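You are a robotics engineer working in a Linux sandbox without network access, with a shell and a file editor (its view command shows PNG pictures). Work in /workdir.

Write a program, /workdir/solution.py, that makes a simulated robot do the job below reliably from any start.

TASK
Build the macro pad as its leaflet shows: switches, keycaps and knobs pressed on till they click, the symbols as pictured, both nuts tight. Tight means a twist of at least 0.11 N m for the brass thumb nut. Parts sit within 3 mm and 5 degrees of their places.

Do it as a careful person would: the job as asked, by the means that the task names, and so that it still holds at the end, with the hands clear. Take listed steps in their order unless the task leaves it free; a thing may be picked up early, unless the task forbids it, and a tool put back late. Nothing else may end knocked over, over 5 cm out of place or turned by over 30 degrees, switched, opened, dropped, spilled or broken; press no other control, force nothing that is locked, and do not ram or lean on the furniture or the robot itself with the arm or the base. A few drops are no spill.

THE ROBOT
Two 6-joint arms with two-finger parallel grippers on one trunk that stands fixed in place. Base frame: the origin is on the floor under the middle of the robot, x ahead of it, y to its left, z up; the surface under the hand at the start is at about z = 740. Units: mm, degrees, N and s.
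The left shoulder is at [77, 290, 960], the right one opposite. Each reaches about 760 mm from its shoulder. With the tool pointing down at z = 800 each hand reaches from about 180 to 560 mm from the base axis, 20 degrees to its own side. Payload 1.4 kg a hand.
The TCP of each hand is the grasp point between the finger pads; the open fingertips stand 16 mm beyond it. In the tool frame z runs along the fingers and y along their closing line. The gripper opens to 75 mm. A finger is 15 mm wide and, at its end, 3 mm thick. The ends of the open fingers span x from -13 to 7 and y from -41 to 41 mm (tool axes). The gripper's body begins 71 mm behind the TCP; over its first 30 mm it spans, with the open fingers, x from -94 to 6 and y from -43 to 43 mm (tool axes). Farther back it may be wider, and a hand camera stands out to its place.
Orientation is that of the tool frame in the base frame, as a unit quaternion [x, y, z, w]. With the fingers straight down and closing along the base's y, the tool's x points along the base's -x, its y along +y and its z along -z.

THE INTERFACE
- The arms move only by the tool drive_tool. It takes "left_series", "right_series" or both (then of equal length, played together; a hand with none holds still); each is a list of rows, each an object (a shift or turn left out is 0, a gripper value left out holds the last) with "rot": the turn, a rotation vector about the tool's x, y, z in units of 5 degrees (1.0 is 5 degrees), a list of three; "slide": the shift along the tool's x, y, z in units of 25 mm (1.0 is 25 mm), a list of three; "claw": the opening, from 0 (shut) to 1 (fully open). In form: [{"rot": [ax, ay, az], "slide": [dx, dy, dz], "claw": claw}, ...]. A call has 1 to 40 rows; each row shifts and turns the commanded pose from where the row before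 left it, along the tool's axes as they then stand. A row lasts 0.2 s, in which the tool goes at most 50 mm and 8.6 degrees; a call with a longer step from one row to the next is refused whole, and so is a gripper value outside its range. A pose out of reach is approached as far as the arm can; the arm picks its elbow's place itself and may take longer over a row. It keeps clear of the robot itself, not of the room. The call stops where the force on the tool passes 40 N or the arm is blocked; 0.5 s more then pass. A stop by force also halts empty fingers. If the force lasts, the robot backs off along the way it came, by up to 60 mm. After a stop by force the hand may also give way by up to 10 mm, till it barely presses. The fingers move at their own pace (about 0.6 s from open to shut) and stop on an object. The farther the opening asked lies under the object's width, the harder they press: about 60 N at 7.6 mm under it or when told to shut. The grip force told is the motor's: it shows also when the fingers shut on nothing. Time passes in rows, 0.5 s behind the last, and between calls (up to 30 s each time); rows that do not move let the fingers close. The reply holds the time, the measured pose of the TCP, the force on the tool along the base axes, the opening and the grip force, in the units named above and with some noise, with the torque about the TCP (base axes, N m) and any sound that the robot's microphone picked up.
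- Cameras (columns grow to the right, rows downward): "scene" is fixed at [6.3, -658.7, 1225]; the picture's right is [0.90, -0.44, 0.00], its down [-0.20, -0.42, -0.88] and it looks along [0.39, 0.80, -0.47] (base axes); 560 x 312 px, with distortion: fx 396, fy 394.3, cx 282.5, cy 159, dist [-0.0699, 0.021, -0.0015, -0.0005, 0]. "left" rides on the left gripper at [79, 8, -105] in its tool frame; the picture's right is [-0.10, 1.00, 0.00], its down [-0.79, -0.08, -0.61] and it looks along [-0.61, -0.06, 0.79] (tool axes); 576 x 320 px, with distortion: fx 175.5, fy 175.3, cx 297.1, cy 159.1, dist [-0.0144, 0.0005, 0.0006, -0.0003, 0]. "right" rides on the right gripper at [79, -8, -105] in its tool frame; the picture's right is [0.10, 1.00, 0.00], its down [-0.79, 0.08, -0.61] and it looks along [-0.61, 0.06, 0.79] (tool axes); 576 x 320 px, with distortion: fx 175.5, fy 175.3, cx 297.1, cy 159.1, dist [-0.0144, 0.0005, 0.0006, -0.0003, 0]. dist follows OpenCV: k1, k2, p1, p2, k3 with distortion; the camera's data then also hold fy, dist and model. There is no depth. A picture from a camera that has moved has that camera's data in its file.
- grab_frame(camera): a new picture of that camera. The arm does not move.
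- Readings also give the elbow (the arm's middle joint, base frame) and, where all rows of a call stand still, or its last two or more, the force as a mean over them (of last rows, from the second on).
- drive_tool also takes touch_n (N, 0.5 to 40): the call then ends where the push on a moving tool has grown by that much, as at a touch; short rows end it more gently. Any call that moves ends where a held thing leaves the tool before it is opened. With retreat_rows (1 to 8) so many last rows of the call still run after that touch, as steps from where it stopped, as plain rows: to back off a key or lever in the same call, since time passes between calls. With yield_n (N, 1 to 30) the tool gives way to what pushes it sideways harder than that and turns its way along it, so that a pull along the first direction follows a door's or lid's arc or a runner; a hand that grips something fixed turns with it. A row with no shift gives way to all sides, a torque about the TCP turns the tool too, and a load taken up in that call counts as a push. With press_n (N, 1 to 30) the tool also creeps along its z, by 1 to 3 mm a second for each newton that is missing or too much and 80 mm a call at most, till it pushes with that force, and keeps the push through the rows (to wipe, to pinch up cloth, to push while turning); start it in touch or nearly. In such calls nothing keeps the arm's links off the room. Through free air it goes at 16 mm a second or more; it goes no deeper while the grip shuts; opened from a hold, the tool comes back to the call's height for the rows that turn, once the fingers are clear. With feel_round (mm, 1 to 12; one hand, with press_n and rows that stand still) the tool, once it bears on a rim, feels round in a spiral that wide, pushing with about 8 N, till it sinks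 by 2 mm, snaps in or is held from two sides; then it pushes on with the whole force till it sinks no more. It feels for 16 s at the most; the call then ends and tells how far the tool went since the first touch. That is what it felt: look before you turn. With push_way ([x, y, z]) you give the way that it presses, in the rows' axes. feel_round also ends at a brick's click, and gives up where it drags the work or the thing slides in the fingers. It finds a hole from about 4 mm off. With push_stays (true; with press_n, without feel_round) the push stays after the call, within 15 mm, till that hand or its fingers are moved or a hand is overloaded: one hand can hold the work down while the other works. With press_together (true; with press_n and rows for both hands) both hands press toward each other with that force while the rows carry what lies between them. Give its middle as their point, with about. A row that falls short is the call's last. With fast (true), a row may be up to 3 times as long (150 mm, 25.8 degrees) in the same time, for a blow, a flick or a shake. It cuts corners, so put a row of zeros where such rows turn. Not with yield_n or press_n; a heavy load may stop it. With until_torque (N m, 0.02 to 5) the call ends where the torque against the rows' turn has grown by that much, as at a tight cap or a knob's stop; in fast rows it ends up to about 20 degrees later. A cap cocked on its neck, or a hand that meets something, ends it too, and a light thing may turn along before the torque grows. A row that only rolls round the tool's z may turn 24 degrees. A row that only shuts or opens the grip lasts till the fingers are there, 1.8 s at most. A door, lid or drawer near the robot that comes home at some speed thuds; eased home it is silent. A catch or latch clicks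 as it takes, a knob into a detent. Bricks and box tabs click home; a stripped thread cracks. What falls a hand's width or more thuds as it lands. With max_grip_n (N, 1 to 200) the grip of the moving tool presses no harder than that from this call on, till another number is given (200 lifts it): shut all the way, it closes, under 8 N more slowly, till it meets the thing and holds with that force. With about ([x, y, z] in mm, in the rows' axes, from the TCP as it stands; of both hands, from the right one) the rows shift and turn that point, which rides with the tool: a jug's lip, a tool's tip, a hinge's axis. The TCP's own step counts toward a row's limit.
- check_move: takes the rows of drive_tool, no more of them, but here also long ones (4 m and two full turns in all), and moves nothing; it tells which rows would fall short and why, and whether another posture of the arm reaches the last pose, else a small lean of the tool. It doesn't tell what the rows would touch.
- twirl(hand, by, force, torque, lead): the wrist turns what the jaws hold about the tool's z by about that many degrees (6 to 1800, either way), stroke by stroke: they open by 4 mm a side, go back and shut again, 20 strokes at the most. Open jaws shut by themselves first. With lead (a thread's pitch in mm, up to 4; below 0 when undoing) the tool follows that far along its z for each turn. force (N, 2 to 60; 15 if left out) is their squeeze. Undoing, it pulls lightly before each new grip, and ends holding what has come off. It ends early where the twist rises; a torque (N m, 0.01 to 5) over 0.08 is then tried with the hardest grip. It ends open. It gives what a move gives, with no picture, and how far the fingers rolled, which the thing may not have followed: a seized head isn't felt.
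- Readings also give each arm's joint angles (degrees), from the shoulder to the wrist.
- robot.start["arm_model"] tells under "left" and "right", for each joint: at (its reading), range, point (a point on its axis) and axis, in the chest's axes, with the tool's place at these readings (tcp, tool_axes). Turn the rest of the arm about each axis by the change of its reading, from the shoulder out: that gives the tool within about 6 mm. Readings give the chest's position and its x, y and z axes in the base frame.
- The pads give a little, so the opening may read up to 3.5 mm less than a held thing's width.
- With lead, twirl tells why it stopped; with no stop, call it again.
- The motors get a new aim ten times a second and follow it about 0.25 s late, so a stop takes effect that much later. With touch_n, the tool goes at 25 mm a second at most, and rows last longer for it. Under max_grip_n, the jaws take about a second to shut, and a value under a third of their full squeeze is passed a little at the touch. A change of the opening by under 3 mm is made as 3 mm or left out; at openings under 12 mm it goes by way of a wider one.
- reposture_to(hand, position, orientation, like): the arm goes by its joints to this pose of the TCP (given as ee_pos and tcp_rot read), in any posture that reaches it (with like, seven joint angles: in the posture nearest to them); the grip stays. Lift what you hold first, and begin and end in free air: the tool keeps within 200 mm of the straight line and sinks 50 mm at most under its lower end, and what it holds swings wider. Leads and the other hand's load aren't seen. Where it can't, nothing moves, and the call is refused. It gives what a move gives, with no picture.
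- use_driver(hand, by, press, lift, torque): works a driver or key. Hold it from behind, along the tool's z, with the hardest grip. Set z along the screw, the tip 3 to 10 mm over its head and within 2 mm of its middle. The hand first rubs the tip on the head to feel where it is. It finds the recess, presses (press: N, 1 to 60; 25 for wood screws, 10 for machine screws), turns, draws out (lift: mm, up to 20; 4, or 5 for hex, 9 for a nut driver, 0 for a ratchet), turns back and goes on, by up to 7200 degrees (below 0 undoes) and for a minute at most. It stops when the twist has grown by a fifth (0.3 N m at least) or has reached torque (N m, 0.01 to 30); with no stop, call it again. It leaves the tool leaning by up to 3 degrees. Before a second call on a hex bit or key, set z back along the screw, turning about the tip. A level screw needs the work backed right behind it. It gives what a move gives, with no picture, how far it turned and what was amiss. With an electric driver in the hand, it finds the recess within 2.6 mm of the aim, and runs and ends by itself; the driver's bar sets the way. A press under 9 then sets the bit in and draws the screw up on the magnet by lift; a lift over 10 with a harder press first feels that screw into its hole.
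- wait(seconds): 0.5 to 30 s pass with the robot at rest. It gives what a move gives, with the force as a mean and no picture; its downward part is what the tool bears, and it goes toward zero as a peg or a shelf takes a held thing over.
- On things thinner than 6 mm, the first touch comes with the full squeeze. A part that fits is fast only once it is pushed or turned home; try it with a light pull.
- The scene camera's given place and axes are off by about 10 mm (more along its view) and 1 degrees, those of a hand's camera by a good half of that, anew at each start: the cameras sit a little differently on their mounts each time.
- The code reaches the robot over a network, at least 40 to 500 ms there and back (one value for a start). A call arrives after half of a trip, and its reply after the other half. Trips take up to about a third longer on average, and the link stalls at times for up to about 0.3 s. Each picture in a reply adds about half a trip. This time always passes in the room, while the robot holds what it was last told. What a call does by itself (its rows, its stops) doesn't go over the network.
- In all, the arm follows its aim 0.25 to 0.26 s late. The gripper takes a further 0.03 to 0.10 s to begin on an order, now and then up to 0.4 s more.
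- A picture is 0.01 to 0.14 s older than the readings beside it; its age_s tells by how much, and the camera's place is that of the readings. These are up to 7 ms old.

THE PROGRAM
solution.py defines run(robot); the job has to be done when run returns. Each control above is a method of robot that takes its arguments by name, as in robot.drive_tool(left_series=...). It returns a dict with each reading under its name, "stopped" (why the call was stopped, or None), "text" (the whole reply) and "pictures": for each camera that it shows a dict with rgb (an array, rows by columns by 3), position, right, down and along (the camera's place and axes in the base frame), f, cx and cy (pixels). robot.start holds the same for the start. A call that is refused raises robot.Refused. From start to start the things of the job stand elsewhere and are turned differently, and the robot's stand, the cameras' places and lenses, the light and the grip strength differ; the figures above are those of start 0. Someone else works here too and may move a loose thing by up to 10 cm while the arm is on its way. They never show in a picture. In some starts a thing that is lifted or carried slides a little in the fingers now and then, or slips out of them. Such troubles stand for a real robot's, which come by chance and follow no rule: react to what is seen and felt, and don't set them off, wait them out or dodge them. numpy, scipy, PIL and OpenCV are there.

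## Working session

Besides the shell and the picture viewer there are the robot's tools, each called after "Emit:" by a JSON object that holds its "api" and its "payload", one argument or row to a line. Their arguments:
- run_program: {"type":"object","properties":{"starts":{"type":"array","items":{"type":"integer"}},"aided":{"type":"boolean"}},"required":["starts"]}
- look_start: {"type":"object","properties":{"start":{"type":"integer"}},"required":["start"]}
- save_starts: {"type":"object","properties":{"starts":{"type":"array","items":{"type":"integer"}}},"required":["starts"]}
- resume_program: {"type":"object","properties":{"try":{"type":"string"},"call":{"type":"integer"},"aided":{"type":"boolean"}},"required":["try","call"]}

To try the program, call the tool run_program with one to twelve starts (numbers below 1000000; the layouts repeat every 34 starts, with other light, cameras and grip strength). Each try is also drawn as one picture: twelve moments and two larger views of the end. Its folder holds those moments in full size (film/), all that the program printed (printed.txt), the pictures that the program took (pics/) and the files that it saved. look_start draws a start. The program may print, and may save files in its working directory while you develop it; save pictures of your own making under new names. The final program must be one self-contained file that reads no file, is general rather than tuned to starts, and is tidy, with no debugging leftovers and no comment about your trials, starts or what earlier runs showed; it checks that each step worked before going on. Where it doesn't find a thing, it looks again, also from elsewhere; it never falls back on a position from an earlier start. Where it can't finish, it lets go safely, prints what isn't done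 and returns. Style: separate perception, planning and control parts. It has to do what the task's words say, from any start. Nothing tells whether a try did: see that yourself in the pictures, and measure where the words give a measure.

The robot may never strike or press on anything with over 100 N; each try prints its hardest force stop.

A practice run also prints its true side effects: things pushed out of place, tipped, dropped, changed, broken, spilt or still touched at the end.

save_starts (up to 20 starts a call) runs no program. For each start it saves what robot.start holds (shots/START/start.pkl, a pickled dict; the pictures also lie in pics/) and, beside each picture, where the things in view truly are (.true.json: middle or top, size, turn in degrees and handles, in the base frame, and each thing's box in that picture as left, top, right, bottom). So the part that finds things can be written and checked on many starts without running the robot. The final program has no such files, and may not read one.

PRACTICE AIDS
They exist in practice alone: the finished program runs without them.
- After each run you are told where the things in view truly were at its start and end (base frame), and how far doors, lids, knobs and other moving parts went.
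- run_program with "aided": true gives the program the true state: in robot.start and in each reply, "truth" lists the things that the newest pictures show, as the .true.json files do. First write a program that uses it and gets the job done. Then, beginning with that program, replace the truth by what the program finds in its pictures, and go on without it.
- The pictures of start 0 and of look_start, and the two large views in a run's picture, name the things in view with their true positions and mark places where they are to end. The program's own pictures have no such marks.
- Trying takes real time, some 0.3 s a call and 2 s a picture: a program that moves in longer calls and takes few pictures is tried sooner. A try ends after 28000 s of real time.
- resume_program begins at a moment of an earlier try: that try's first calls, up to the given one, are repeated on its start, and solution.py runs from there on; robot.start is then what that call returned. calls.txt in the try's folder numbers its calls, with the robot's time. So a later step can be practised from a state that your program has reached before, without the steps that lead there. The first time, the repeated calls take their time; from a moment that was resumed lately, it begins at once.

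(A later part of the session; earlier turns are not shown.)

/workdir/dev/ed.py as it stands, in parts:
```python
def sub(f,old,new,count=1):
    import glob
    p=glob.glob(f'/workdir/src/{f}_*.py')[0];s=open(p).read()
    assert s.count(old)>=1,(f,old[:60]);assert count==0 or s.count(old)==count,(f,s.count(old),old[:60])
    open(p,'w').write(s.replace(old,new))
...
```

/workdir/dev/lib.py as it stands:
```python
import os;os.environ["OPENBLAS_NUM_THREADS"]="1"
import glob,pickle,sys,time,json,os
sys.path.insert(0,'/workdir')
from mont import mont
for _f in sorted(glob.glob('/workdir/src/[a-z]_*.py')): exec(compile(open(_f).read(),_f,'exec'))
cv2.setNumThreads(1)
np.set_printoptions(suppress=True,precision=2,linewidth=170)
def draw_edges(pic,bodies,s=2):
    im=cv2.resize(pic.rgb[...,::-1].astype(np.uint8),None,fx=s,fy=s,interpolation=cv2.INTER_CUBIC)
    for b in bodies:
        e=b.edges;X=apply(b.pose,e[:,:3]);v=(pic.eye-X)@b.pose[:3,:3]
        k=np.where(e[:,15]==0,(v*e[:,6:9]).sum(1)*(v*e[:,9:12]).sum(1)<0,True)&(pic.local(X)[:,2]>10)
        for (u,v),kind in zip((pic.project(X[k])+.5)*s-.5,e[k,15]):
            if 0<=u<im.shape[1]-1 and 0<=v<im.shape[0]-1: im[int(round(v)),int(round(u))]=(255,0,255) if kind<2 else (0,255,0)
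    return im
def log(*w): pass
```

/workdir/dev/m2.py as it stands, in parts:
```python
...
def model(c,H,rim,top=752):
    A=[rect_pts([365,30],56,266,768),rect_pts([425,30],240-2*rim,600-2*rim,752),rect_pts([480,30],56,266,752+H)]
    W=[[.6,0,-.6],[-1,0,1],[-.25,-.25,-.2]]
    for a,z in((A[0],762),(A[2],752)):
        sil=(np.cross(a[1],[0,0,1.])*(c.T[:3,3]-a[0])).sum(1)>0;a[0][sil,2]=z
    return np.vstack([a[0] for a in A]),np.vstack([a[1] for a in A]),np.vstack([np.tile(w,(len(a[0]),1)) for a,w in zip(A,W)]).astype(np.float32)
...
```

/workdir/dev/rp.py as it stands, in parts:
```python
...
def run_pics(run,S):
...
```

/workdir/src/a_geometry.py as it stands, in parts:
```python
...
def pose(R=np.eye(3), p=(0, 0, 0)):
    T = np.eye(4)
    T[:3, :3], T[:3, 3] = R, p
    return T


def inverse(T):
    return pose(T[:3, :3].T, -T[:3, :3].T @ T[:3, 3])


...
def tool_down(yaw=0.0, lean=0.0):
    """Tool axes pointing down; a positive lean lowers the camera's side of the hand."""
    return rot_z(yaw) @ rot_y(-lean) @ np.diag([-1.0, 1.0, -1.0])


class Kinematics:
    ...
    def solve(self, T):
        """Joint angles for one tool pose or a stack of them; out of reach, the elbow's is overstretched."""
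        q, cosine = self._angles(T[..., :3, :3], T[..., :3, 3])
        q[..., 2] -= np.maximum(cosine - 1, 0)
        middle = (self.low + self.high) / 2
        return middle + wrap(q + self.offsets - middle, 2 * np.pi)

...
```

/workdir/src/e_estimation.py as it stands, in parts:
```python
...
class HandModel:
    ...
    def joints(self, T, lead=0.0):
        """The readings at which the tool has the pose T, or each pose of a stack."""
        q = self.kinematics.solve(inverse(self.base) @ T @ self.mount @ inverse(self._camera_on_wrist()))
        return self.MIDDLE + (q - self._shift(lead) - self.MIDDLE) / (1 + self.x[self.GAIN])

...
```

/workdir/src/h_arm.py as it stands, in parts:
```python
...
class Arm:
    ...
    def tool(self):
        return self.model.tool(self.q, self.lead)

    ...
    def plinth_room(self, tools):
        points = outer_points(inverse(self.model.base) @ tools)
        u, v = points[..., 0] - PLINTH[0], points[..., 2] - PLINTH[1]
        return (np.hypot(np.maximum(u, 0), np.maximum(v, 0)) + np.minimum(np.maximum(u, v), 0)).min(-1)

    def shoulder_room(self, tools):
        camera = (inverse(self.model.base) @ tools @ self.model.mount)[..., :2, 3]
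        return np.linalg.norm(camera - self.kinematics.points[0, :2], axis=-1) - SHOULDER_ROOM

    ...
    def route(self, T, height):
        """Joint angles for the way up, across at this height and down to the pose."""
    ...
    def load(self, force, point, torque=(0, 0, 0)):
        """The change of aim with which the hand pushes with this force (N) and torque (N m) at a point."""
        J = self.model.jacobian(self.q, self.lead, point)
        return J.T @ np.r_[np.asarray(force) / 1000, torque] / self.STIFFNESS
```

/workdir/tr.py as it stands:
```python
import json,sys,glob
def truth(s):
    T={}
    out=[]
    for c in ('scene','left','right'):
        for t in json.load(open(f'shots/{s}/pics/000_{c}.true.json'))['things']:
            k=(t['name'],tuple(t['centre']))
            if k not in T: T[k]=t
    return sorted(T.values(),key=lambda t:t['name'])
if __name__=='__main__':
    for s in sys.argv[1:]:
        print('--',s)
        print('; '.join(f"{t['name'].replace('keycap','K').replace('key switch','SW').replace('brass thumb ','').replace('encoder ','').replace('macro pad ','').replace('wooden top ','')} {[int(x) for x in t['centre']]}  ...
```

View /workdir/runs/035_start4/film.png

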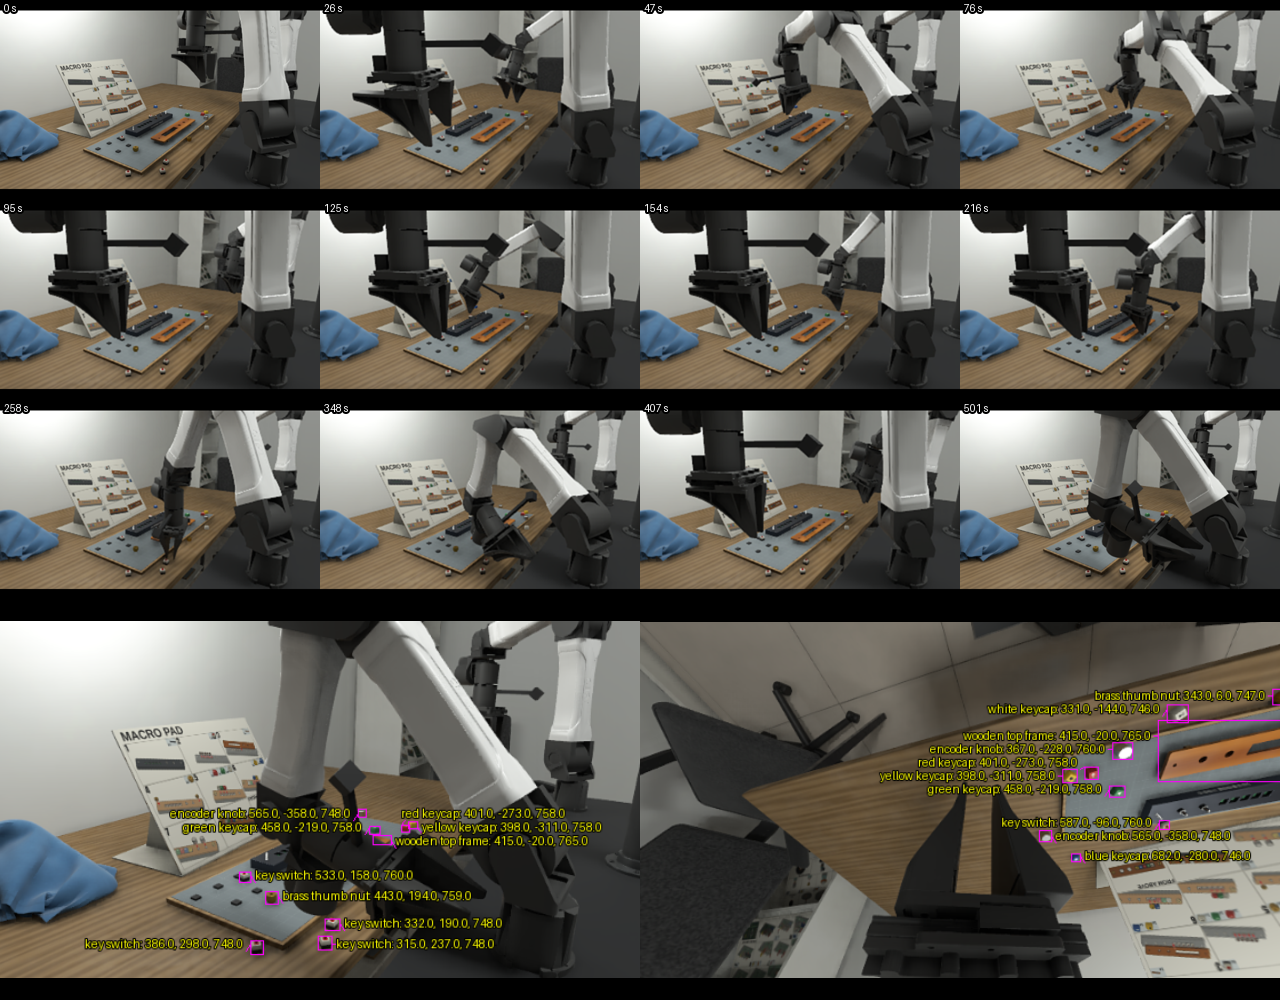

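```bash
cd /workdir/dev; sed -n 335,350p ../src/g_planning.py; cat > st.py <<'E'
from rp import *
import dbg,__main__
n,job,steps,origin=pickle.load(open('../runs/035_start4/0173.ck','rb'))
M=run_pics(35,4)
a=job.cell.arms[0]
def show(q):
    T=inverse(a.model.base)@a.model.tool(q)
    print(np.degrees(q).round(0),T[:3,3].round(0),'z',T[:3,2].round(2),'pl %.0f sh %.0f'%(a.plinth_room(a.model.tool(q)),a.shoulder_room(a.model.tool(q))))
show(a.q)
for k in (108,110):
    m=M[k];print(m['hand']);T=m['pose']@inverse(m['mount']);q=a.model.joints(T);show(q)
a.q=a.aim=q
for q in a.route(a.model.base @ pose(tool_down(20 * a.side), (260, 450 * a.side, 960)),75): show(q)
print(a.kinematics.points, np.degrees(a.kinematics.low),np.degrees(a.kinematics.high))
E
python st.py
```

```text
    for arm in arms:
        for rank, far in enumerate(distances):
            tools = tool_poses(DOWN[:, 2:7].reshape(-1, 3, 3), point, arm.model.mount[:3, 3] + far * SIGHT)
            rays = tools[:, :3, :3] @ SIGHT
            cost = reach_cost(arm, tools, 0) + 2 * arm.crowding(tools) + 2 * rank + 3 * arm.parked + whim(len(tools))
            cost += ((np.degrees(np.arccos(-rays[:, 2])) - 35) / 14) ** 2
            cost += tools[:, :2, 0] @ (np.clip(point[:2], -BOARD + 60, BOARD - 60) - point[:2]) / 60
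            for other in others:
                cost += 8 * np.exp(-((rays - unit(point - other.eye)) ** 2).sum(1) / 0.5 ** 2)
            cost += 10 * behind(point - 3 * UP, point - far * rays, [solid[:2] for solid in solids])
            ways += [(value, arm, tool) for value, tool in zip(cost, tools) if np.isfinite(value)]
    for _, arm, tool in sorted(ways, key=lambda way: way[0]):
        if arm.leaflet.room(tool) > 20 and clearance(tool[None], LOOK_OPENING, solids)[0] > 7:
            return arm, tool
    return None, None

[  8.  40. 128.  86.  91. -31.] [119. 314. 909.] z [-0.96  0.13 -0.26] pl 11 sh 81
left
[  22.   35.  105.   40.   82. -101.] [412. 175. 778.] z [-0.1  -0.15 -0.98] pl 163 sh 329
left
[ 13.  61.  58.  62. 100. 100.] [537. 174. 775.] z [-0.01  0.17 -0.99] pl 313 sh 431
[ 13.  60.  57.  63. 100. 100.] [537. 174. 785.] z [-0.01  0.17 -0.99] pl 313 sh 431
[ 13.  59.  56.  65. 100. 100.] [537. 174. 795.] z [-0.01  0.17 -0.99] pl 314 sh 431
[ 13.  59.  55.  67. 100. 100.] [537. 174. 805.] z [-0.01  0.17 -0.99] pl 315 sh 431
[ 13.  58.  54.  69. 100. 100.] [537. 174. 815.] z [-0.01  0.17 -0.99] pl 316 sh 431
[ 13.  58.  52.  70. 100. 100.] [537. 174. 825.] z [-0.01  0.17 -0.99] pl 317 sh 431
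[10. 55. 55. 70. 99. 93.] [530. 197. 837.] z [-0.01  0.16 -0.99] pl 313 sh 409
[ 7. 52. 58. 70. 99. 86.] [521. 220. 850.] z [-0.02  0.15 -0.99] pl 309 sh 386
[ 5. 49. 61. 70. 98. 79.] [511. 242. 861.] z [-0.02  0.14 -0.99] pl 303 sh 363
[ 2. 45. 64. 70. 98. 73.] [498. 264. 873.] z [-0.03  0.13 -0.99] pl 295 sh 338
[-1. 42. 67. 70. 97. 66.] [485. 285. 884.] z [-0.03  0.12 -0.99] pl 282 sh 314
[-4. 39. 70. 70. 97. 59.] [470. 306. 894.] z [-0.03  0.11 -0.99] pl 268 sh 289
[-6. 36. 73. 70. 96. 52.] [454. 325. 904.] z [-0.03  0.1  -0.99] pl 253 sh 264
[-9. 33. 76. 70. 96. 45.] [437. 343. 913.] z [-0.03  0.09 -1.  ] pl 238 sh 240
[-12.  30.  79.  70.  95.  38.] [419. 360. 921.] z [-0.03  0.08 -1.  ] pl 223 sh 216
[-15.  27.  82.  70.  95.  31.] [400. 376. 929.] z [-0.03  0.07 -1.  ] pl 207 sh 193
[-17.  24.  86.  70.  94.  25.] [381. 391. 936.] z [-0.03  0.06 -1.  ] pl 191 sh 172
[-20.  21.  89.  70.  94.  18.] [361. 404. 942.] z [-0.02  0.05 -1.  ] pl 176 sh 152
[-23.  18.  92.  70.  93.  11.] [341. 416. 947.] z [-0.02  0.04 -1.  ] pl 160 sh 134
[-26.  15.  95.  70.  93.   4.] [320. 427. 952.] z [-0.02  0.03 -1.  ] pl 146 sh 119
[-28.  12.  98.  70.  92.  -3.] [300. 436. 955.] z [-0.01  0.02 -1.  ] pl 131 sh 106
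[-31.   8. 101.  70.  92. -10.] [280. 444. 958.] z [-0.01  0.01 -1.  ] pl 118 sh 96
[-34.   5. 104.  70.  91. -17.] [260. 450. 960.] z [-0.  0. -1.] pl 106 sh 89
[-34.   5. 104.  70.  91. -17.] [260. 450. 960.] z [-0.  0. -1.] pl 106 sh 89
[-34.   5. 104.  70.  91. -17.] [260. 450. 960.] z [-0.  0. -1.] pl 106 sh 89
[[  59.98  300.12  919.  ]
 [  74.49  286.33  959.9 ]
 [ 126.41  237.15 1214.  ]
 [ 308.57   64.22 1237.7 ]
 [ 337.59   36.84 1163.9 ]
 [ 309.17   64.02 1128.4 ]] [-148.  -88.    2.  -88.    2. -118.] [173. 118. 175.  88. 178. 118.]
```

```bash
cd /workdir/dev; grep -n spots ../runs/035_start4/log.txt; cat >> st.py <<'E'
print('---')
for k in sorted(M):
    if k>100:
        m=M[k];T=m['pose']@inverse(m['mount']);b=job.cell.arms[m['hand']=='right'];print(k,m['hand'],np.degrees(b.model.joints(T)).round(),T[:3,3].round(),T[:3,2].round(2))
E
python st.py | sed -n '/---/,$p'
```

```text
9:58 spots (2.80 (-32 215)) (2.70 (-72 -255)) (2.70 (-15 -202)) (2.70 (-75 -290)) (2.60 (205 -260)) (2.40 (-132 25)) (2.00 (97 -332)) (1.90 (60 175)) (1.50 (-145 -122)) (1.50 (105 -80)) (1.50 (-100 -215)) (1.40 (-160 257)) (1.40 (-92 315)) (1.30 (-140 212)) 
26:150 spots (2.60 (205 -260)) (2.00 (97 -335)) 
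---
101 left [  8.  25. 123.  27.  83. -70.] [-100.  298.   27.] [ 0.04 -0.16 -0.99]
103 left [ -0.  30. 118.  36. 109. 103.] [-86. 337.  18.] [-0.09  0.32 -0.94]
105 left [ 10.  39.  99.  42. 100.  98.] [-21. 239.  27.] [ 0.    0.18 -0.98]
108 left [  22.   35.  105.   40.   82. -101.] [-55. 199.  27.] [-0.09 -0.15 -0.98]
110 left [ 13.  61.  58.  62. 100. 100.] [ 70. 198.  25.] [ 0.    0.17 -0.99]
115 left [34. 45. 68. 56. 91.  0.] [-32.  74. 108.] [ 0.15 -0.09 -0.98]
117 left [   9.   39.   81.   62.   72. -100.] [  6. 248. 100.] [-0.1  -0.33 -0.94]
119 left [ -1.  30.  93.  51.  83. -65.] [-22. 349. 108.] [ 0.08 -0.15 -0.98]
121 left [ -2.  -1. 133.  41.  84. -50.] [-176.  343.  109.] [ 0.12 -0.13 -0.98]
123 left [ 29.   6. 126.  39.  95.  25.] [-181.  188.  108.] [ 0.17 -0.01 -0.99]
125 left [ 48.  22. 104.  46.  97.  44.] [-183.   57.  109.] [ 0.17 -0.01 -0.99]
127 left [ 22.  49.  67.  35.  79. -23.] [ 86. 107.  93.] [ 0.35 -0.36 -0.86]
129 left [  8.  60.  41.  65.  75. -53.] [110. 237. 103.] [ 0.17 -0.31 -0.94]
131 left [ -6.  61.  39.  71.  73. -68.] [109. 364. 111.] [ 0.18 -0.3  -0.94]
133 left [ 41.  61.  42.  64.  76. -52.] [-14. -25.  98.] [-0.01 -0.34 -0.94]
136 right [13. 30. 90. 52. 90. -4.] [ -40. -196.  124.] [ 0.17  0.05 -0.98]
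138 right [ -8.  30.  90.  56.  84. -54.] [ -39. -347.  123.] [ 0.12  0.12 -0.99]
140 right [ -9.  -2. 130.  45.  87. -27.] [-190. -327.  126.] [ 0.18  0.04 -0.98]
142 right [ 30.  -6. 137.  37. 104.  40.] [-202. -169.  117.] [ 0.34 -0.08 -0.94]
144 right [ 43.  20. 104.  54. 100.  70.] [-175.  -38.  124.] [ 0.15 -0.09 -0.98]
146 right [24. 61. 38. 64. 93.  6.] [ 75. -70. 117.] [ 0.33  0.09 -0.94]
148 right [  3.  59.  41.  71.  75. -58.] [  94. -246.  113.] [ 0.16  0.29 -0.94]
150 right [-10.  57.  46.  68.  75. -56.] [  87. -364.  114.] [ 0.24  0.24 -0.94]
152 right [  2.  69.  37.  46.  84. -14.] [ 176. -253.   61.] [ 0.49  0.13 -0.86]
```

```bash
cd /workdir/dev; python - <<'E'
from ed import *
sub('a',"q[..., 2] -= np.maximum(cosine - 1, 0)","q[..., 2] -= np.clip(cosine - 1, 0, 1)")
E
cat ed.py; sed -n 36,135p ../runs/035_start15/log.txt | cut -c1-200
```

```text
def sub(f,old,new,count=1):
    import glob
    p=glob.glob(f'/workdir/src/{f}_*.py')[0];s=open(p).read()
    assert s.count(old)>=1,(f,old[:60]);assert count==0 or s.count(old)==count,(f,s.count(old),old[:60])
    open(p,'w').write(s.replace(old,new))
def between(f,a,b,new):
    import glob
    p=glob.glob(f'/workdir/src/{f}_*.py')[0];s=open(p).read();assert s.count(a)==1,(s.count(a),a)
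    i=s.index(a);j=s.index(b,i+1) if b else len(s);open(p,'w').write(s[:i]+new+s[j:])
145 inspect [40.0 -135.0 7.0] 3 () () [40.0 -135.0 8.0]y0t0 (#142 #102 #145) <->
150 inspect [92.5 -27.5 7.0] 3 () () [92.5 -27.5 8.0]y0t0 (#71 #148 #150) <sw [116 -14 8] y129 t0>
152 inspect [25.0 5.0 7.0] 3 () () [25.0 5.0 8.0]y0t0 (#60 #64 #152) <->
152 inspect [65.0 -135.0 7.0] 3 () () [65.0 -135.0 8.0]y0t0 (#102 #145 #142) <->
188 spots (1.20 (-100 -252)) (1.00 (-25 -260)) (0.90 (-70 -135)) (0.80 (42 -135)) (0.70 (-280 385)) (0.60 (80 -125)) (0.60 (-280 352)) (0.60 (-90 -135)) (0.60 (95 -25)) (0.50 (2 -250)) (0.50 (-87 -115
190 inspect [-90.0 -135.0 7.0] 3 () () [-90.0 -135.0 8.0]y0t0 (#130 #116 #190) <->
193 inspect [2.5 -250.0 7.0] 3 559 knob [12.3 -242.8 9.5]y0t0 (#106 #108 #193) <knob [14 -242 8] y-45 t0>
193 inspect [22.5 130.0 7.0] 3 () () [22.5 130.0 8.0]y0t0 (#62 #188 #170) <->
198 inspect [20.0 270.0 7.0] 3 667 switch [29.2 263.9 8.5]y32t0 (#83 #196 #198) <sw [29 264 8] y123 t0>
200 inspect [-87.5 305.0 -5.0] 3 () () [-87.5 305.0 -4.0]y0t0 (#89 #94 #200) <->
201 reply left hand out of reach, approached as far as the arm can: row 10 (row 10: the arm would meet the robot's body; short by 9.0 mm and 2.0 degrees) 
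202 reply left hand out of reach, approached as far as the arm can: row 4 (row 4: the arm would meet the robot's body; short by 7.0 mm and 2.0 degrees) 
202 TROUBLE the left arm was stopped: out of reach 
225 locate 1 ((108 110) (29 67) (52 54)) [0.2 0.4 -0.1][-0.0 -0.1 0.1] 
240 spots (2.80 (-27 -262)) (0.70 (50 -137)) (0.60 (10 -260)) 
246 inspect [-27.5 -262.5 7.0] 3 607 red keycap [-26.5 -262.7 6.6]y-51t0 (#242 #244 #246) <red [-27 -263 6] y-52 t0>
246 spots 
246 spots 
246 stock (switch [-7.8 33.0 8.7]y53t0 switch [116.0 -13.9 8.4]y41t0 white keycap [170.6 33.2 -4.9]y26t0 switch [154.7 158.2 -4.0]y16t0 switch [29.2 263.9 8.7]y33t0 nut [-18.7 316.7 -4.8]y0t0 switch [
246 DONE finding the parts clock 866 real 785 cpu 283
246 plan frame 0.00 left (-90 0.00 0) 
259    frame 0.77 130 [-0.1 0.1 -0.4][0.9 -0.0 -0.2] 
261    frame 0.80 127 [-0.1 -0.2 -0.3][0.9 -0.0 -0.2] 
264    frame 0.77 127 [-0.1 -0.3 -0.4][0.9 -0.0 -0.2] 
266    frame 0.79 126 [-0.1 -0.5 -0.4][0.3 -0.1 -0.2] 
266 peck [0.00 0.00] [-3.7 1.3 0.6][-4.5 1.3 3.3] 5.40 #266 <wooden top frame [51 1 39] y-90 t1> case[55.1 0.4]0.0
268    frame 0.79 125 [-0.1 -0.3 -0.5][0.3 -0.1 -0.2] 
268 peck [0.00 0.00] [0.1 0.4 -6.4][-0.0 0.4 -7.6] 0.80 #268 <wooden top frame [55 0 31] y-90 t1> case[55.1 0.4]0.0
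270    frame 0.76 125 [-0.1 -0.1 -0.4][0.2 0.0 -0.2] 
270 deeper [-0.5 0.9 -10.0][-0.8 0.9 -10.6] 4.00 <wooden top frame [54 0 27] y-90 t1> case[55.1 0.4]0.0
273 framed 0.93 [-0.04 -0.34] [54.8 0.4 19.8]y0t0 #273 <-> case[54.8 0.4]0.1
273 DONE the frame clock 910 real 808 cpu 284
273 plan fit nut [-18.7 316.7 -4.8]y0t0 (left y-90 l0 o27 sq1 c0.0) 0.00 -105 
275 hover 263 300 223 36.2 [-18.5 316.2 -4.8]y0t0 [-18.0 310.2 -3.3]y-168t86 #275 <nut [-19 317 -5] y-143 t0>
294 closed 16.7 17.1 [0.5 0.2 0.3][0.2 0.2 0.1] [1.1 0.0 12.7] wanted [1.5 0.0 13.0] <nut [-19 317 -5] y-143 t0> case[54.8 0.4]0.1
296    held 566 0.94 
298    held 593 -0.07 
305    held 487 -0.09 
305 gauge [-18.0 -6.0] [-2.8 1.3 -0.5] 5.10 [1.9 -0.0 12.7] #305 <nut [33 113 33] y-159 t0> case[54.8 -0.3]0.1
307    held 469 0.05 
307 gauge [-18.0 -6.0] [1.2 -0.6 -0.0] 7.00 [1.8 -0.0 12.7] #307 <nut [38 111 33] y-159 t0> case[54.7 -0.3]0.0
311 peck [0.00 0.00] [0.5 0.3 -3.3] 2.90 0 #311 <nut [55 118 38] y-160 t0> case[54.6 -0.2]0.1
312    held 395 -0.30 
312 pressed 0 3.29 0.30 #312 <nut [55 118 38] y-160 t0> case[54.6 -0.2]0.1
315    height 427 471 [0.3 -0.3 9.2] [53.9 115.9 33.1]y0t0 #315 
315 seen 9.24 0 <nut [54 118 38] y-160 t0> case[54.6 -0.1]0.2
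315 plan stroke left 0.00 80.0 -105 
317    height 402 423 [0.4 0.2 10.3] [54.9 119.0 35.5]y0t0 #317 
321    nut 604 [0.7 0.1 10.1] 10.3 
323 stroke 15.0 None [0.00 0.14 0.07] [4.7 -2.0 -1.7] [0.2 -0.2 -1.1][1.5 0.5 0.2] 0.12 <nut [54 118 38] y-160 t0> case[54.3 0.1]0.1
328    nut 669 [0.7 0.1 9.8] 10.1 
330 stroke 15.0 None [-0.06 0.01 0.12] [1.5 -1.3 0.6] [0.2 0.1 -0.9][1.0 0.3 -0.4] 0.16 <nut [54 118 37] y9 t0> case[54.1 0.2]0.2
334    nut 612 [0.6 -0.2 9.7] 9.79 
336 stroke 15.0 None [0.01 0.04 0.06] [4.5 -2.1 0.0] [0.1 -0.2 -0.6][0.7 0.5 -0.4] 0.13 <nut [54 118 37] y-172 t0> case[54.1 0.2]0.1
341    nut 584 [0.7 0.4 8.7] 9.66 
343 stroke 15.0 None [-0.02 0.00 0.04] [4.8 -1.3 -0.5] [0.2 -0.1 -0.6][0.6 0.4 -0.4] 0.16 <nut [54 118 37] y8 t0> case[54.1 0.2]0.2
347    nut 605 [0.6 -0.0 8.8] 8.71 
349 stroke 15.0 None [0.05 0.01 0.04] [5.1 -2.6 -1.1] [0.1 -0.0 -0.9][0.9 0.5 -0.1] 0.13 <nut [54 118 36] y-172 t0> case[54.2 0.2]0.1
354    nut 552 [0.7 0.1 8.3] 8.78 
356 stroke 15.0 None [-0.05 -0.08 0.08] [3.7 -1.5 0.3] [0.1 -0.1 -0.7][0.5 0.4 -0.4] 0.12 <nut [54 118 36] y8 t0> case[54.2 0.3]0.1
360    nut 589 [0.7 0.1 7.7] 8.29 
362 stroke 15.0 None [-0.01 -0.12 0.09] [4.8 -2.0 0.2] [0.2 -0.1 -0.7][0.5 0.6 -0.2] 0.04 <nut [55 118 35] y-172 t0> case[54.4 0.3]0.0
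365    nut 529 [0.7 0.1 7.5] 7.75 
367 stroke 15.0 None [-0.01 -0.06 0.07] [6.9 -2.3 -0.5] [0.1 -0.2 -0.7][0.5 0.3 -0.2] 0.04 <nut [55 118 35] y8 t0> case[54.4 0.3]0.0
371    nut 559 [0.8 0.3 6.7] 7.48 
373 stroke 15.0 None [-0.01 -0.03 0.04] [5.2 -2.4 -0.9] [0.1 -0.1 -0.4][0.0 0.4 -0.3] -0.04 <nut [55 118 35] y-172 t0> case[54.6 0.5]-0.0
376    nut 491 [0.7 0.2 6.5] 6.65 
378 stroke 15.0 None [-0.05 -0.07 0.07] [4.8 -2.2 0.2] [0.2 -0.1 -0.8][0.6 0.4 -0.3] -0.05 <nut [55 119 34] y8 t0> case[54.6 0.4]-0.0
381    nut 463 [0.6 0.0 6.3] 6.54 
383 stroke 15.0 None [-0.04 -0.01 0.05] [2.8 -0.1 0.3] [0.1 -0.4 -0.2][-0.1 0.5 -0.6] -0.03 <nut [55 119 34] y-172 t0> case[54.5 0.3]-0.0
387    nut 442 [0.7 0.3 5.5] 6.29 
389 stroke 15 None [0.05 0.12 0.21] [7.1 -2.1 -1.5] [0.2 0.0 -0.9][0.9 0.6 -0.7] -0.02 <nut [55 119 33] y7 t0> case[54.5 0.5]-0.0
393    nut 436 [0.6 0.3 5.3] 6.00 
395 reply stopped in row 20 (left hand): the held thing left the tool; the commanded pose is now the measured one 
395 stroke 15 stopped in row 20 (left hand): the held thing left the tool; the commanded pose is now the measured one [0.01 -0.08 0.02] [0.10 -0.40 -0.20] [0.0 0.0 0.0][0.0 0.0 0.0] -0.02 <nut [55 119
399    nut 417 [0.5 0.0 5.7] 6.00 
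401 stroke 15 None [-0.03 -0.09 -0.02] [2.6 -0.9 -0.2] [0.1 -0.7 0.5][-1.0 0.3 -0.5] 0.33 <nut [53 119 33] y-175 t0> case[53.8 0.6]0.3
405    nut 446 [0.5 0.3 5.3] 6.00 
407 reply stopped in row 6 (left hand): the torque grew by the amount asked; the commanded pose is now the measured one 
407 stroke 25 stopped in row 6 (left hand): the torque grew by the amount asked; the commanded pose is now the measured one [-0.07 -0.09 0.01] [2.5 -0.2 0.2] [0.0 0.0 0.0][0.0 0.0 0.0] 0.33 <nut [53 1
411    nut 422 [0.6 0.4 5.1] 6.00 
413 reply stopped in row 7 (left hand): the torque grew by the amount asked; the commanded pose is now the measured one 
413 stroke 25 stopped in row 7 (left hand): the torque grew by the amount asked; the commanded pose is now the measured one [0.01 -0.08 -0.02] [3.2 -0.7 0.9] [0.0 0.0 0.0][0.0 0.0 0.0] 0.53 <nut [53 1
416    nut 428 [0.6 0.3 5.3] 6.00 
418 reply stopped in row 7 (left hand): the torque grew by the amount asked; the commanded pose is now the measured one 
418 stroke 40 stopped in row 7 (left hand): the torque grew by the amount asked; the commanded pose is now the measured one [0.07 -0.04 -0.11] [4.5 -0.8 -0.5] [0.0 0.0 0.0][0.0 0.0 0.0] 0.56 <nut [52 
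423    nut 425 [0.5 0.4 5.1] 6.00 
425 reply stopped in row 7 (left hand): the torque grew by the amount asked; the commanded pose is now the measured one 
425 stroke 40 stopped in row 7 (left hand): the torque grew by the amount asked; the commanded pose is now the measured one [-0.07 -0.11 -0.02] [3.4 -0.3 1.7] [0.0 0.0 0.0][0.0 0.0 0.0] 0.54 <nut [52 
428    nut 412 [0.6 0.0 5.5] 6.00 
430 reply stopped in row 3 (left hand): the torque grew by the amount asked; the commanded pose is now the measured one 
430 stroke 60 stopped in row 3 (left hand): the torque grew by the amount asked; the commanded pose is now the measured one [-0.11 -0.24 -0.14] [2.8 0.5 3.0] [0.0 0.0 0.0][0.0 0.0 0.0] 0.60 <nut [52 1
434    nut 436 [0.5 0.3 5.0] 6.00 
436 reply stopped in row 7 (left hand): the torque grew by the amount asked; the commanded pose is now the measured one 
436 stroke 60 stopped in row 7 (left hand): the torque grew by the amount asked; the commanded pose is now the measured one [0.01 -0.11 -0.10] [3.5 0.2 0.1] [0.0 0.0 0.0][0.0 0.0 0.0] 0.61 <nut [52 11
441    nut 413 [0.5 0.1 5.4] 6.00 
443 reply stopped in row 3 (left hand): the torque grew by the amount asked; the commanded pose is now the measured one 
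443 stroke 60 stopped in row 3 (left hand): the torque grew by the amount asked; the commanded pose is now the measured one [-0.06 -0.25 -0.14] [3.7 -0.5 1.1] [0.0 0.0 0.0][0.0 0.0 0.0] 0.61 <nut [52 
446 DONE nut 1 clock 1321 real 1064 cpu 294
446 plan fit nut [-25.7 358.7 -4.9]y0t0 (left y-60 l20 o27 sq1 c0.0) 1.43 -105 
```

```bash
cd /workdir/runs; grep -h stroke 035_start15/log.txt 035_start29/log.txt | sed 's/stopped in row/row/; s/; the commanded pose is now the measured one//; s/ the torque grew by the amount asked/TQ/; s/ hand)//' | awk '!/stroke 15.0 None/ || 1' | cut -c1-190 | sed -n '10,23p;34,48p;58,72p;84,100p'; cat 035_start29/printed.txt | tail
```

```text
373 stroke 15.0 None [-0.01 -0.03 0.04] [5.2 -2.4 -0.9] [0.1 -0.1 -0.4][0.0 0.4 -0.3] -0.04 <nut [55 118 35] y-172 t0> case[54.6 0.5]-0.0
378 stroke 15.0 None [-0.05 -0.07 0.07] [4.8 -2.2 0.2] [0.2 -0.1 -0.8][0.6 0.4 -0.3] -0.05 <nut [55 119 34] y8 t0> case[54.6 0.4]-0.0
383 stroke 15.0 None [-0.04 -0.01 0.05] [2.8 -0.1 0.3] [0.1 -0.4 -0.2][-0.1 0.5 -0.6] -0.03 <nut [55 119 34] y-172 t0> case[54.5 0.3]-0.0
389 stroke 15 None [0.05 0.12 0.21] [7.1 -2.1 -1.5] [0.2 0.0 -0.9][0.9 0.6 -0.7] -0.02 <nut [55 119 33] y7 t0> case[54.5 0.5]-0.0
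395 stroke 15 row 20 (left: the held thing left the tool [0.01 -0.08 0.02] [0.10 -0.40 -0.20] [0.0 0.0 0.0][0.0 0.0 0.0] -0.02 <nut [55 119 33] y-169 t0> case[54.5 0.4]-0.0
401 stroke 15 None [-0.03 -0.09 -0.02] [2.6 -0.9 -0.2] [0.1 -0.7 0.5][-1.0 0.3 -0.5] 0.33 <nut [53 119 33] y-175 t0> case[53.8 0.6]0.3
407 stroke 25 row 6 (left:TQ [-0.07 -0.09 0.01] [2.5 -0.2 0.2] [0.0 0.0 0.0][0.0 0.0 0.0] 0.33 <nut [53 119 33] y-177 t0> case[53.8 0.7]0.3
413 stroke 25 row 7 (left:TQ [0.01 -0.08 -0.02] [3.2 -0.7 0.9] [0.0 0.0 0.0][0.0 0.0 0.0] 0.53 <nut [53 119 33] y171 t0> case[53.4 0.9]0.5
418 stroke 40 row 7 (left:TQ [0.07 -0.04 -0.11] [4.5 -0.8 -0.5] [0.0 0.0 0.0][0.0 0.0 0.0] 0.56 <nut [52 119 33] y170 t0> case[53.4 0.8]0.6
425 stroke 40 row 7 (left:TQ [-0.07 -0.11 -0.02] [3.4 -0.3 1.7] [0.0 0.0 0.0][0.0 0.0 0.0] 0.54 <nut [52 119 33] y169 t0> case[53.3 0.9]0.5
430 stroke 60 row 3 (left:TQ [-0.11 -0.24 -0.14] [2.8 0.5 3.0] [0.0 0.0 0.0][0.0 0.0 0.0] 0.60 <nut [52 119 33] y168 t0> case[53.2 0.9]0.6
436 stroke 60 row 7 (left:TQ [0.01 -0.11 -0.10] [3.5 0.2 0.1] [0.0 0.0 0.0][0.0 0.0 0.0] 0.61 <nut [52 119 33] y171 t0> case[53.3 1.1]0.6
443 stroke 60 row 3 (left:TQ [-0.06 -0.25 -0.14] [3.7 -0.5 1.1] [0.0 0.0 0.0][0.0 0.0 0.0] 0.61 <nut [52 119 33] y168 t0> case[53.3 1.0]0.6
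484 plan stroke right 0.00 130 -55.0 
548 stroke 15.0 None [-0.10 -0.08 0.05] [5.8 3.0 0.8] [-0.2 -0.8 0.4][-0.3 -1.1 0.4] 1.78 <nut [59 -117 34] y148 t0> case[55.6 2.0]1.8
553 stroke 15 None [0.02 0.05 0.18] [7.2 4.0 0.2] [-0.3 -1.1 0.8][-0.5 -1.0 0.9] 1.89 <nut [59 -117 33] y-32 t0> case[55.8 2.0]1.9
558 stroke 15 row 20 (right: the held thing left the tool [0.04 -0.03 0.04] [1.4 0.8 -0.2] [0.0 0.0 0.0][0.0 0.0 0.0] 1.99 <nut [60 -117 33] y149 t0> case[56.0 1.9]2.0
564 stroke 15 None [-0.09 -0.04 0.09] [4.2 2.8 -0.8] [-0.3 -0.7 0.3][-0.3 -0.1 0.5] 1.87 <nut [59 -117 33] y138 t0> case[55.8 1.9]1.9
571 stroke 25 row 13 (right: the held thing left the tool [0.09 -0.02 -0.01] [0.00 0.20 0.10] [0.0 0.0 0.0][0.0 0.0 0.0] 1.84 <nut [59 -117 33] y129 t0> case[55.8 1.8]1.8
577 stroke 25 row 7 (right:TQ [-0.04 -0.12 -0.03] [3.4 3.7 2.1] [0.0 0.0 0.0][0.0 0.0 0.0] 1.80 <nut [59 -117 33] y128 t0> case[55.7 1.7]1.8
583 stroke 40 row 3 (right:TQ [0.09 -0.12 -0.07] [2.8 3.9 2.2] [0.0 0.0 0.0][0.0 0.0 0.0] 1.79 <nut [59 -117 33] y124 t0> case[55.7 1.6]1.8
589 stroke 40 row 8 (right:TQ [0.06 0.02 -0.08] [5.0 3.8 0.5] [0.0 0.0 0.0][0.0 0.0 0.0] 1.75 <nut [59 -117 33] y124 t0> case[55.6 1.7]1.8
597 stroke 60 row 3 (right:TQ [-0.07 0.07 -0.03] [3.5 3.1 1.6] [0.0 0.0 0.0][0.0 0.0 0.0] 1.76 <nut [59 -117 33] y121 t0> case[55.7 1.7]1.8
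603 stroke 60 row 2 (right:TQ [-0.03 -0.08 -0.01] [1.8 3.7 -0.3] [0.0 0.0 0.0][0.0 0.0 0.0] 1.84 <nut [59 -117 33] y116 t0> case[55.8 1.7]1.8
608 stroke 60 row 3 (right:TQ [0.04 0.06 -0.07] [3.6 3.5 3.0] [0.0 0.0 0.0][0.0 0.0 0.0] 1.88 <nut [59 -117 33] y112 t0> case[55.8 1.8]1.9
187 plan stroke left 0.00 65.0 -120 
196 stroke 15.0 None [-0.08 0.12 0.06] [6.0 -3.9 -1.0] [0.1 -1.2 0.4][0.2 0.3 -0.4] 0.12 <nut [55 118 38] y-164 t0> case[54.2 0.2]0.1
202 stroke 15.0 None [-0.02 0.10 0.08] [6.6 -3.3 -0.3] [0.4 -1.1 0.7][-0.2 0.5 -0.5] -0.10 <nut [55 118 37] y11 t0> case[54.5 0.2]-0.1
208 stroke 15.0 None [-0.01 0.06 0.12] [8.1 -4.5 -0.3] [0.2 -0.9 0.7][-0.2 0.3 -0.7] -0.26 <nut [56 118 37] y-175 t0> case[54.7 0.2]-0.3
272 stroke 15 None [-0.05 -0.08 0.02] [4.8 -2.9 -0.1] [0.1 -0.9 0.4][0.1 0.2 -0.3] -1.31 <nut [60 118 33] y178 t0> case[56.7 0.4]-1.3
278 stroke 25 row 4 (left:TQ [-0.01 -0.08 -0.03] [2.9 -1.2 1.6] [0.0 0.0 0.0][0.0 0.0 0.0] -1.28 <nut [60 118 33] y169 t0> case[56.7 0.5]-1.3
284 stroke 25 row 4 (left:TQ [0.09 -0.06 -0.02] [2.7 -0.9 0.4] [0.0 0.0 0.0][0.0 0.0 0.0] -1.26 <nut [60 118 33] y168 t0> case[56.6 0.5]-1.3
291 stroke 40 row 4 (left:TQ [0.05 -0.02 0.01] [0.8 0.4 0.2] [0.0 0.0 0.0][0.0 0.0 0.0] -1.19 <nut [60 119 33] y167 t0> case[56.5 0.6]-1.2
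297 stroke 40 row 4 (left:TQ [0.02 -0.05 -0.05] [3.1 -1.5 0.9] [0.0 0.0 0.0][0.0 0.0 0.0] -1.20 <nut [60 119 33] y166 t0> case[56.4 0.6]-1.2
302 stroke 60 row 4 (left:TQ [-0.03 -0.11 -0.08] [1.1 -0.4 0.7] [0.0 0.0 0.0][0.0 0.0 0.0] -1.15 <nut [59 119 33] y165 t0> case[56.3 0.5]-1.1
307 stroke 60 row 4 (left:TQ [-0.13 -0.03 -0.12] [5.5 -1.1 -0.2] [0.0 0.0 0.0][0.0 0.0 0.0] -1.07 <nut [59 119 33] y165 t0> case[56.2 0.6]-1.1
312 stroke 60 row 5 (left:TQ [0.09 0.02 -0.07] [2.8 -0.9 0.4] [0.0 0.0 0.0][0.0 0.0 0.0] -1.05 <nut [59 119 33] y164 t0> case[56.2 0.7]-1.0
366 plan stroke right 0.00 120 -65.0 
374 stroke 15.0 None [-0.04 0.14 0.10] [9.5 2.7 -2.8] [-0.3 -0.9 0.0][0.4 -1.2 0.6] -0.87 <nut [55 -117 38] y166 t0> case[56.4 1.0]-0.9
380 stroke 15.0 None [-0.08 0.09 0.09] [6.6 1.4 -0.3] [-0.2 -0.5 -0.1][0.2 -1.0 0.4] -0.77 <nut [55 -117 37] y-16 t0> case[56.6 1.0]-0.8
385 stroke 15.0 None [-0.02 -0.09 0.04] [3.8 2.1 -0.7] [-0.2 -0.7 0.3][-0.3 -0.8 1.0] -0.73 <nut [55 -117 37] y160 t0> case[56.6 1.2]-0.7
390 stroke 15.0 None [-0.07 -0.01 0.07] [4.8 1.0 -0.2] [-0.2 -0.5 -0.0][0.2 -0.9 0.5] -0.70 <nut [55 -117 37] y-24 t0> case[56.7 1.0]-0.7
395 stroke 15.0 None [-0.07 -0.04 0.09] [4.1 1.2 -0.5] [-0.2 -0.5 0.0][-0.0 -0.6 0.6] -0.61 <nut [56 -117 36] y150 t0> case[56.9 0.9]-0.6
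400 stroke 15.0 None [-0.03 0.02 0.07] [5.0 0.8 0.3] [-0.3 -0.6 0.0][0.2 -0.6 0.7] -0.59 <nut [56 -117 36] y-40 t0> case[57.0 0.8]-0.6
479 stroke 40 row 3 (right:TQ [0.02 -0.15 -0.04] [2.1 1.5 0.3] [0.0 0.0 0.0][0.0 0.0 0.0] -0.54 <nut [56 -118 33] y135 t0> case[57.2 0.2]-0.5
484 stroke 40 row 3 (right:TQ [-0.03 -0.07 -0.02] [0.10 0.20 -0.40] [0.0 0.0 0.0][0.0 0.0 0.0] -0.56 <nut [56 -118 33] y134 t0> case[57.2 0.2]-0.6
490 stroke 60 row 3 (right:TQ [-0.18 -0.15 -0.20] [5.2 4.5 0.3] [0.0 0.0 0.0][0.0 0.0 0.0] -0.55 <nut [56 -118 33] y134 t0> case[57.2 0.3]-0.6
496 stroke 60 row 3 (right:TQ [0.11 -0.03 -0.06] [1.5 1.7 1.8] [0.0 0.0 0.0][0.0 0.0 0.0] -0.51 <nut [56 -118 33] y134 t0> case[57.2 0.3]-0.5
501 stroke 60 row 3 (right:TQ [-0.03 -0.09 -0.06] [1.2 1.8 0.7] [0.0 0.0 0.0][0.0 0.0 0.0] -0.52 <nut [56 -118 33] y133 t0> case[57.2 0.1]-0.5
failed [] left 0 calls 506
```

```bash
cd /workdir/runs; grep -v "   held\|locate 1" 035_start8/log.txt | cut -c1-170; python ../tr.py 8 | cut -c1-120
```

```text
0 origin [425.0 -70.0 752.0] 
20 DONE finding the board clock 38 real 20 cpu 3
58 spots (2.70 (50 -252)) (2.70 (-127 -330)) (2.70 (170 -27)) (2.50 (-10 332)) (2.50 (127 -275)) (2.40 (157 210)) (2.10 (105 -340)) (1.40 (157 315)) (1.40 (-107 242)) (1.
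64 inspect [-127.5 40.0 -5.0] 3 301 knob [-137.4 39.0 -2.7]y0t0 (#60 #62 #64) <knob [-141 38 -1] y100 t90>
64 inspect [-150.0 35.0 -5.0] 3 556 knob [-140.7 38.4 -0.8]y-81t89 (#60 #64 #62) <knob [-141 38 -1] y100 t90>
68 inspect [-135.0 120.0 -5.0] 3 () () [-135.0 120.0 -4.0]y0t0 (#60 #66 #68) <->
75 inspect [-107.5 242.5 7.0] 3 752 switch [-111.9 238.1 8.5]y33t0 (#70 #73 #75) <sw [-112 238 8] y35 t0>
77 inspect [-115.0 292.5 7.0] 3 794 switch [-117.8 285.9 8.7]y19t0 (#73 #75 #77) <sw [-118 286 8] y109 t0>
83 inspect [-10.0 332.5 -5.0] 3 498 nut [-7.0 333.7 -4.9]y0t0 (#79 #81 #83) <nut [-7 334 -5] y-155 t0>
89 inspect [157.5 315.0 -5.0] 3 579 switch [155.6 314.9 -3.4]y30t0 (#85 #87 #89) <sw [156 315 -4] y-59 t0>
96 inspect [157.5 210.0 -5.0] 3 495 nut [157.5 208.5 -4.9]y0t0 (#92 #94 #96) <nut [158 208 -5] y-56 t0>
101 inspect [132.5 75.0 -5.0] 3 289 switch [132.5 78.7 -4.0]y7t0 (#94 #98 #101) <sw [132 78 -4] y7 t0>
107 inspect [170.0 -27.5 -5.0] 3 621 green keycap [173.0 -27.7 -5.9]y15t0 (#103 #105 #107) <green [172 -29 -6] y15 t0>
113 inspect [127.5 -275.0 -5.0] 3 432 red keycap [127.2 -279.1 1.4]y67t51 (#109 #111 #113) <red [127 -279 2] y-115 t48>
117 inspect [105.0 -340.0 -5.0] 3 972 knob [99.1 -345.6 -3.4]y0t0 (#113 #115 #117) <knob [99 -346 -4] y-21 t0>
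120 inspect [50.0 -252.5 7.0] 3 775 yellow keycap [49.1 -252.9 6.4]y-22t0 (#111 #109 #120) <yellow [49 -253 6] y-22 t0>
126 inspect [-30.0 -215.0 7.0] 3 790 white keycap [-32.7 -209.8 6.3]y144t0 (#122 #124 #126) <white [-33 -210 6] y144 t0>
132 inspect [-127.5 -330.0 -5.0] 3 652 blue keycap [-128.2 -328.9 -4.9]y-68t0 (#128 #130 #132) <blue [-128 -329 -6] y-67 t0>
132 spots (0.90 (82 30)) (0.90 (85 15)) (0.90 (-180 207)) (0.80 (-90 130)) (0.80 (-125 32)) (0.70 (-90 95)) (0.70 (-140 112)) (0.70 (87 97)) (0.70 (-92 -2)) (0.70 (92 -37
139 inspect [82.5 30.0 7.0] 3 () () [82.5 30.0 28.0]y0t0 (#135 #137 #139) <->
142 inspect [85.0 15.0 7.0] 3 () () [85.0 15.0 8.0]y0t0 (#135 #139 #142) <->
144 inspect [-180.0 207.5 -5.0] 3 1148 switch [-178.6 205.6 -3.7]y69t0 (#70 #73 #144) <sw [-179 205 -4] y-21 t0>
144 spots 
144 spots 
144 stock (knob [-137.4 39.0 -2.7]y0t0 switch [-111.9 238.1 8.5]y33t0 switch [-117.8 285.9 8.7]y19t0 nut [-7.0 333.7 -4.9]y0t0 switch [155.6 314.9 -3.4]y30t0 nut [157.5 2
144 DONE finding the parts clock 480 real 468 cpu 114
144 plan move red keycap [127.2 -279.1 1.4]y67t51 (right y-23 l30 o26 sq1 c14.3) [90.2 -203.4 22.3]y-150t135 
147 hover 269 262 134 0.62 [127.1 -279.1 1.4]y69t51 [130.6 -277.7 -0.3]y86t41 #147 <red [127 -279 1] y-115 t48>
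173 closed 17.0 18.2 [-1.7 0.3 -0.8][-0.1 0.4 1.3] [6.3 0.0 13.5] wanted [4.0 0.0 13.5] <red [127 -280 1] y-114 t47> case[55.2 0.1]0.0
180 put [93.8 -201.6 9.8]y120t32 [0.7 0.8 0.2][0.1 -0.3 0.3] <red [101 -197 16] y-58 t72> case[55.2 0.1]0.0
188 inspect [93.8 -201.6 9.8] 3 () () [93.8 -201.6 8.0]y0t0 (#184 #186 #188) <red [114 -188 6] y-58 t180>
196 spots (2.70 (112 -190)) (0.60 (47 -137)) 
196 inspect [112.5 -190.0 7.0] 3 641 red keycap [114.4 -188.1 6.2]y32t180 (#186 #184 #188) <red [114 -188 6] y-58 t180>
196 spots 
196 spots 
196 plan move red keycap [114.4 -188.1 6.2]y32t180 (right y32 l38 o28 sq1 c1.6) [72.0 -209.5 19.5]y90t145 
198 hover 607 607 608 9.01 [115.0 -188.2 6.2]y32t180 [114.9 -188.2 6.2]y32t180 #198 <red [114 -188 6] y-58 t180>
213 closed 17.0 18.0 [-0.2 -0.1 0.4][-0.0 0.2 -0.3] [1.4 0.0 13.8] wanted [1.5 0.0 14.4] <red [114 -188 6] y-58 t180> case[55.3 0.2]-0.0
223 put [72.5 -199.2 8.4]y-90t107 [-0.5 -1.0 0.1][0.2 0.0 -0.2] <red [71 -200 13] y180 t107> case[55.3 0.1]-0.0
232 inspect [72.5 -199.2 8.4] 3 684 red keycap [73.2 -200.3 8.7]y179t109 (#228 #230 #232) <red [73 -200 9] y180 t110>
232 spots 
232 plan move red keycap [73.2 -200.3 8.7]y179t109 (right y-91 l10 o28 sq1 c0.0) [72.4 -201.4 21.0]y105t180 
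234 hover 368 324 364 0.79 [73.3 -199.7 8.7]y-180t109 [73.2 -199.0 9.7]y179t112 #234 <red [73 -200 9] y180 t110>
240 closed 17.2 18.0 [0.2 -0.1 -0.5][-0.1 -0.1 -0.1] [1.3 0.0 13.3] wanted [1.5 0.0 13.0] <red [73 -200 9] y180 t110> case[55.2 0.0]0.0
253 put [72.2 -201.0 9.0]y-165t99 [-0.1 0.6 -1.0][-0.2 -0.1 0.1] <red [73 -202 12] y-165 t100> case[55.2 0.0]0.0
261 inspect [72.2 -201.0 9.0] 3 710 red keycap [72.4 -202.1 8.4]y-165t96 (#257 #259 #261) <red [72 -202 9] y-165 t96>
261 spots 
261 plan move red keycap [72.4 -202.1 8.4]y-165t96 (right y-75 l38 o28 sq1 c0.0) [69.8 -208.4 18.9]y75t145 
263 hover 838 813 884 2.91 [72.7 -202.4 8.4]y-164t96 [72.8 -202.5 8.3]y-164t99 #263 <red [72 -202 9] y-165 t96>
274 closed 17.4 18.0 [0.2 -0.4 -0.6][-0.2 0.3 -1.1] [1.3 0.0 14.1] wanted [1.5 0.0 13.0] <red [72 -202 9] y-165 t96> case[55.1 0.1]0.0
285 put [71.7 -198.8 9.6]y165t24 [0.4 -0.8 -0.5][0.2 0.0 -0.1] <red [72 -200 14] y165 t26> case[55.1 0.1]0.0
294 inspect [71.7 -198.8 9.6] 3 839 red keycap [71.2 -203.6 6.5]y165t0 (#290 #292 #294) <red [71 -204 6] y165 t0>
294 spots 
294 DONE flips clock 754 real 617 cpu 138
-- 8Traceback (most recent call last):
  File "/workdir/runs/../tr.py", line 13, in <module>
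    print('; '.join(f"{t['name'].replace('keycap','K').replace('key switch','SW').replace('brass thumb ','').replace('encoder ','').replace('macro pad ','').replace('wooden top ','')} {[int(x) for x in t['centre']]} y{int(t['yaw'])}"+(f" T{t['tilt']}" if t['tilt'] else '') for t in truth(s)))
                                                                                                                                                                                                                                                                                           ~~~~~^^^
  File "/workdir/runs/../tr.py", line 6, in truth
    for t in json.load(open(f'shots/{s}/pics/000_{c}.true.json'))['things']:
                       ~~~~^^^^^^^^^^^^^^^^^^^^^^^^^^^^^^^^^^^^^
FileNotFoundError: [Errno 2] No such file or directory: 'shots/8/pics/000_scene.true.json'
```

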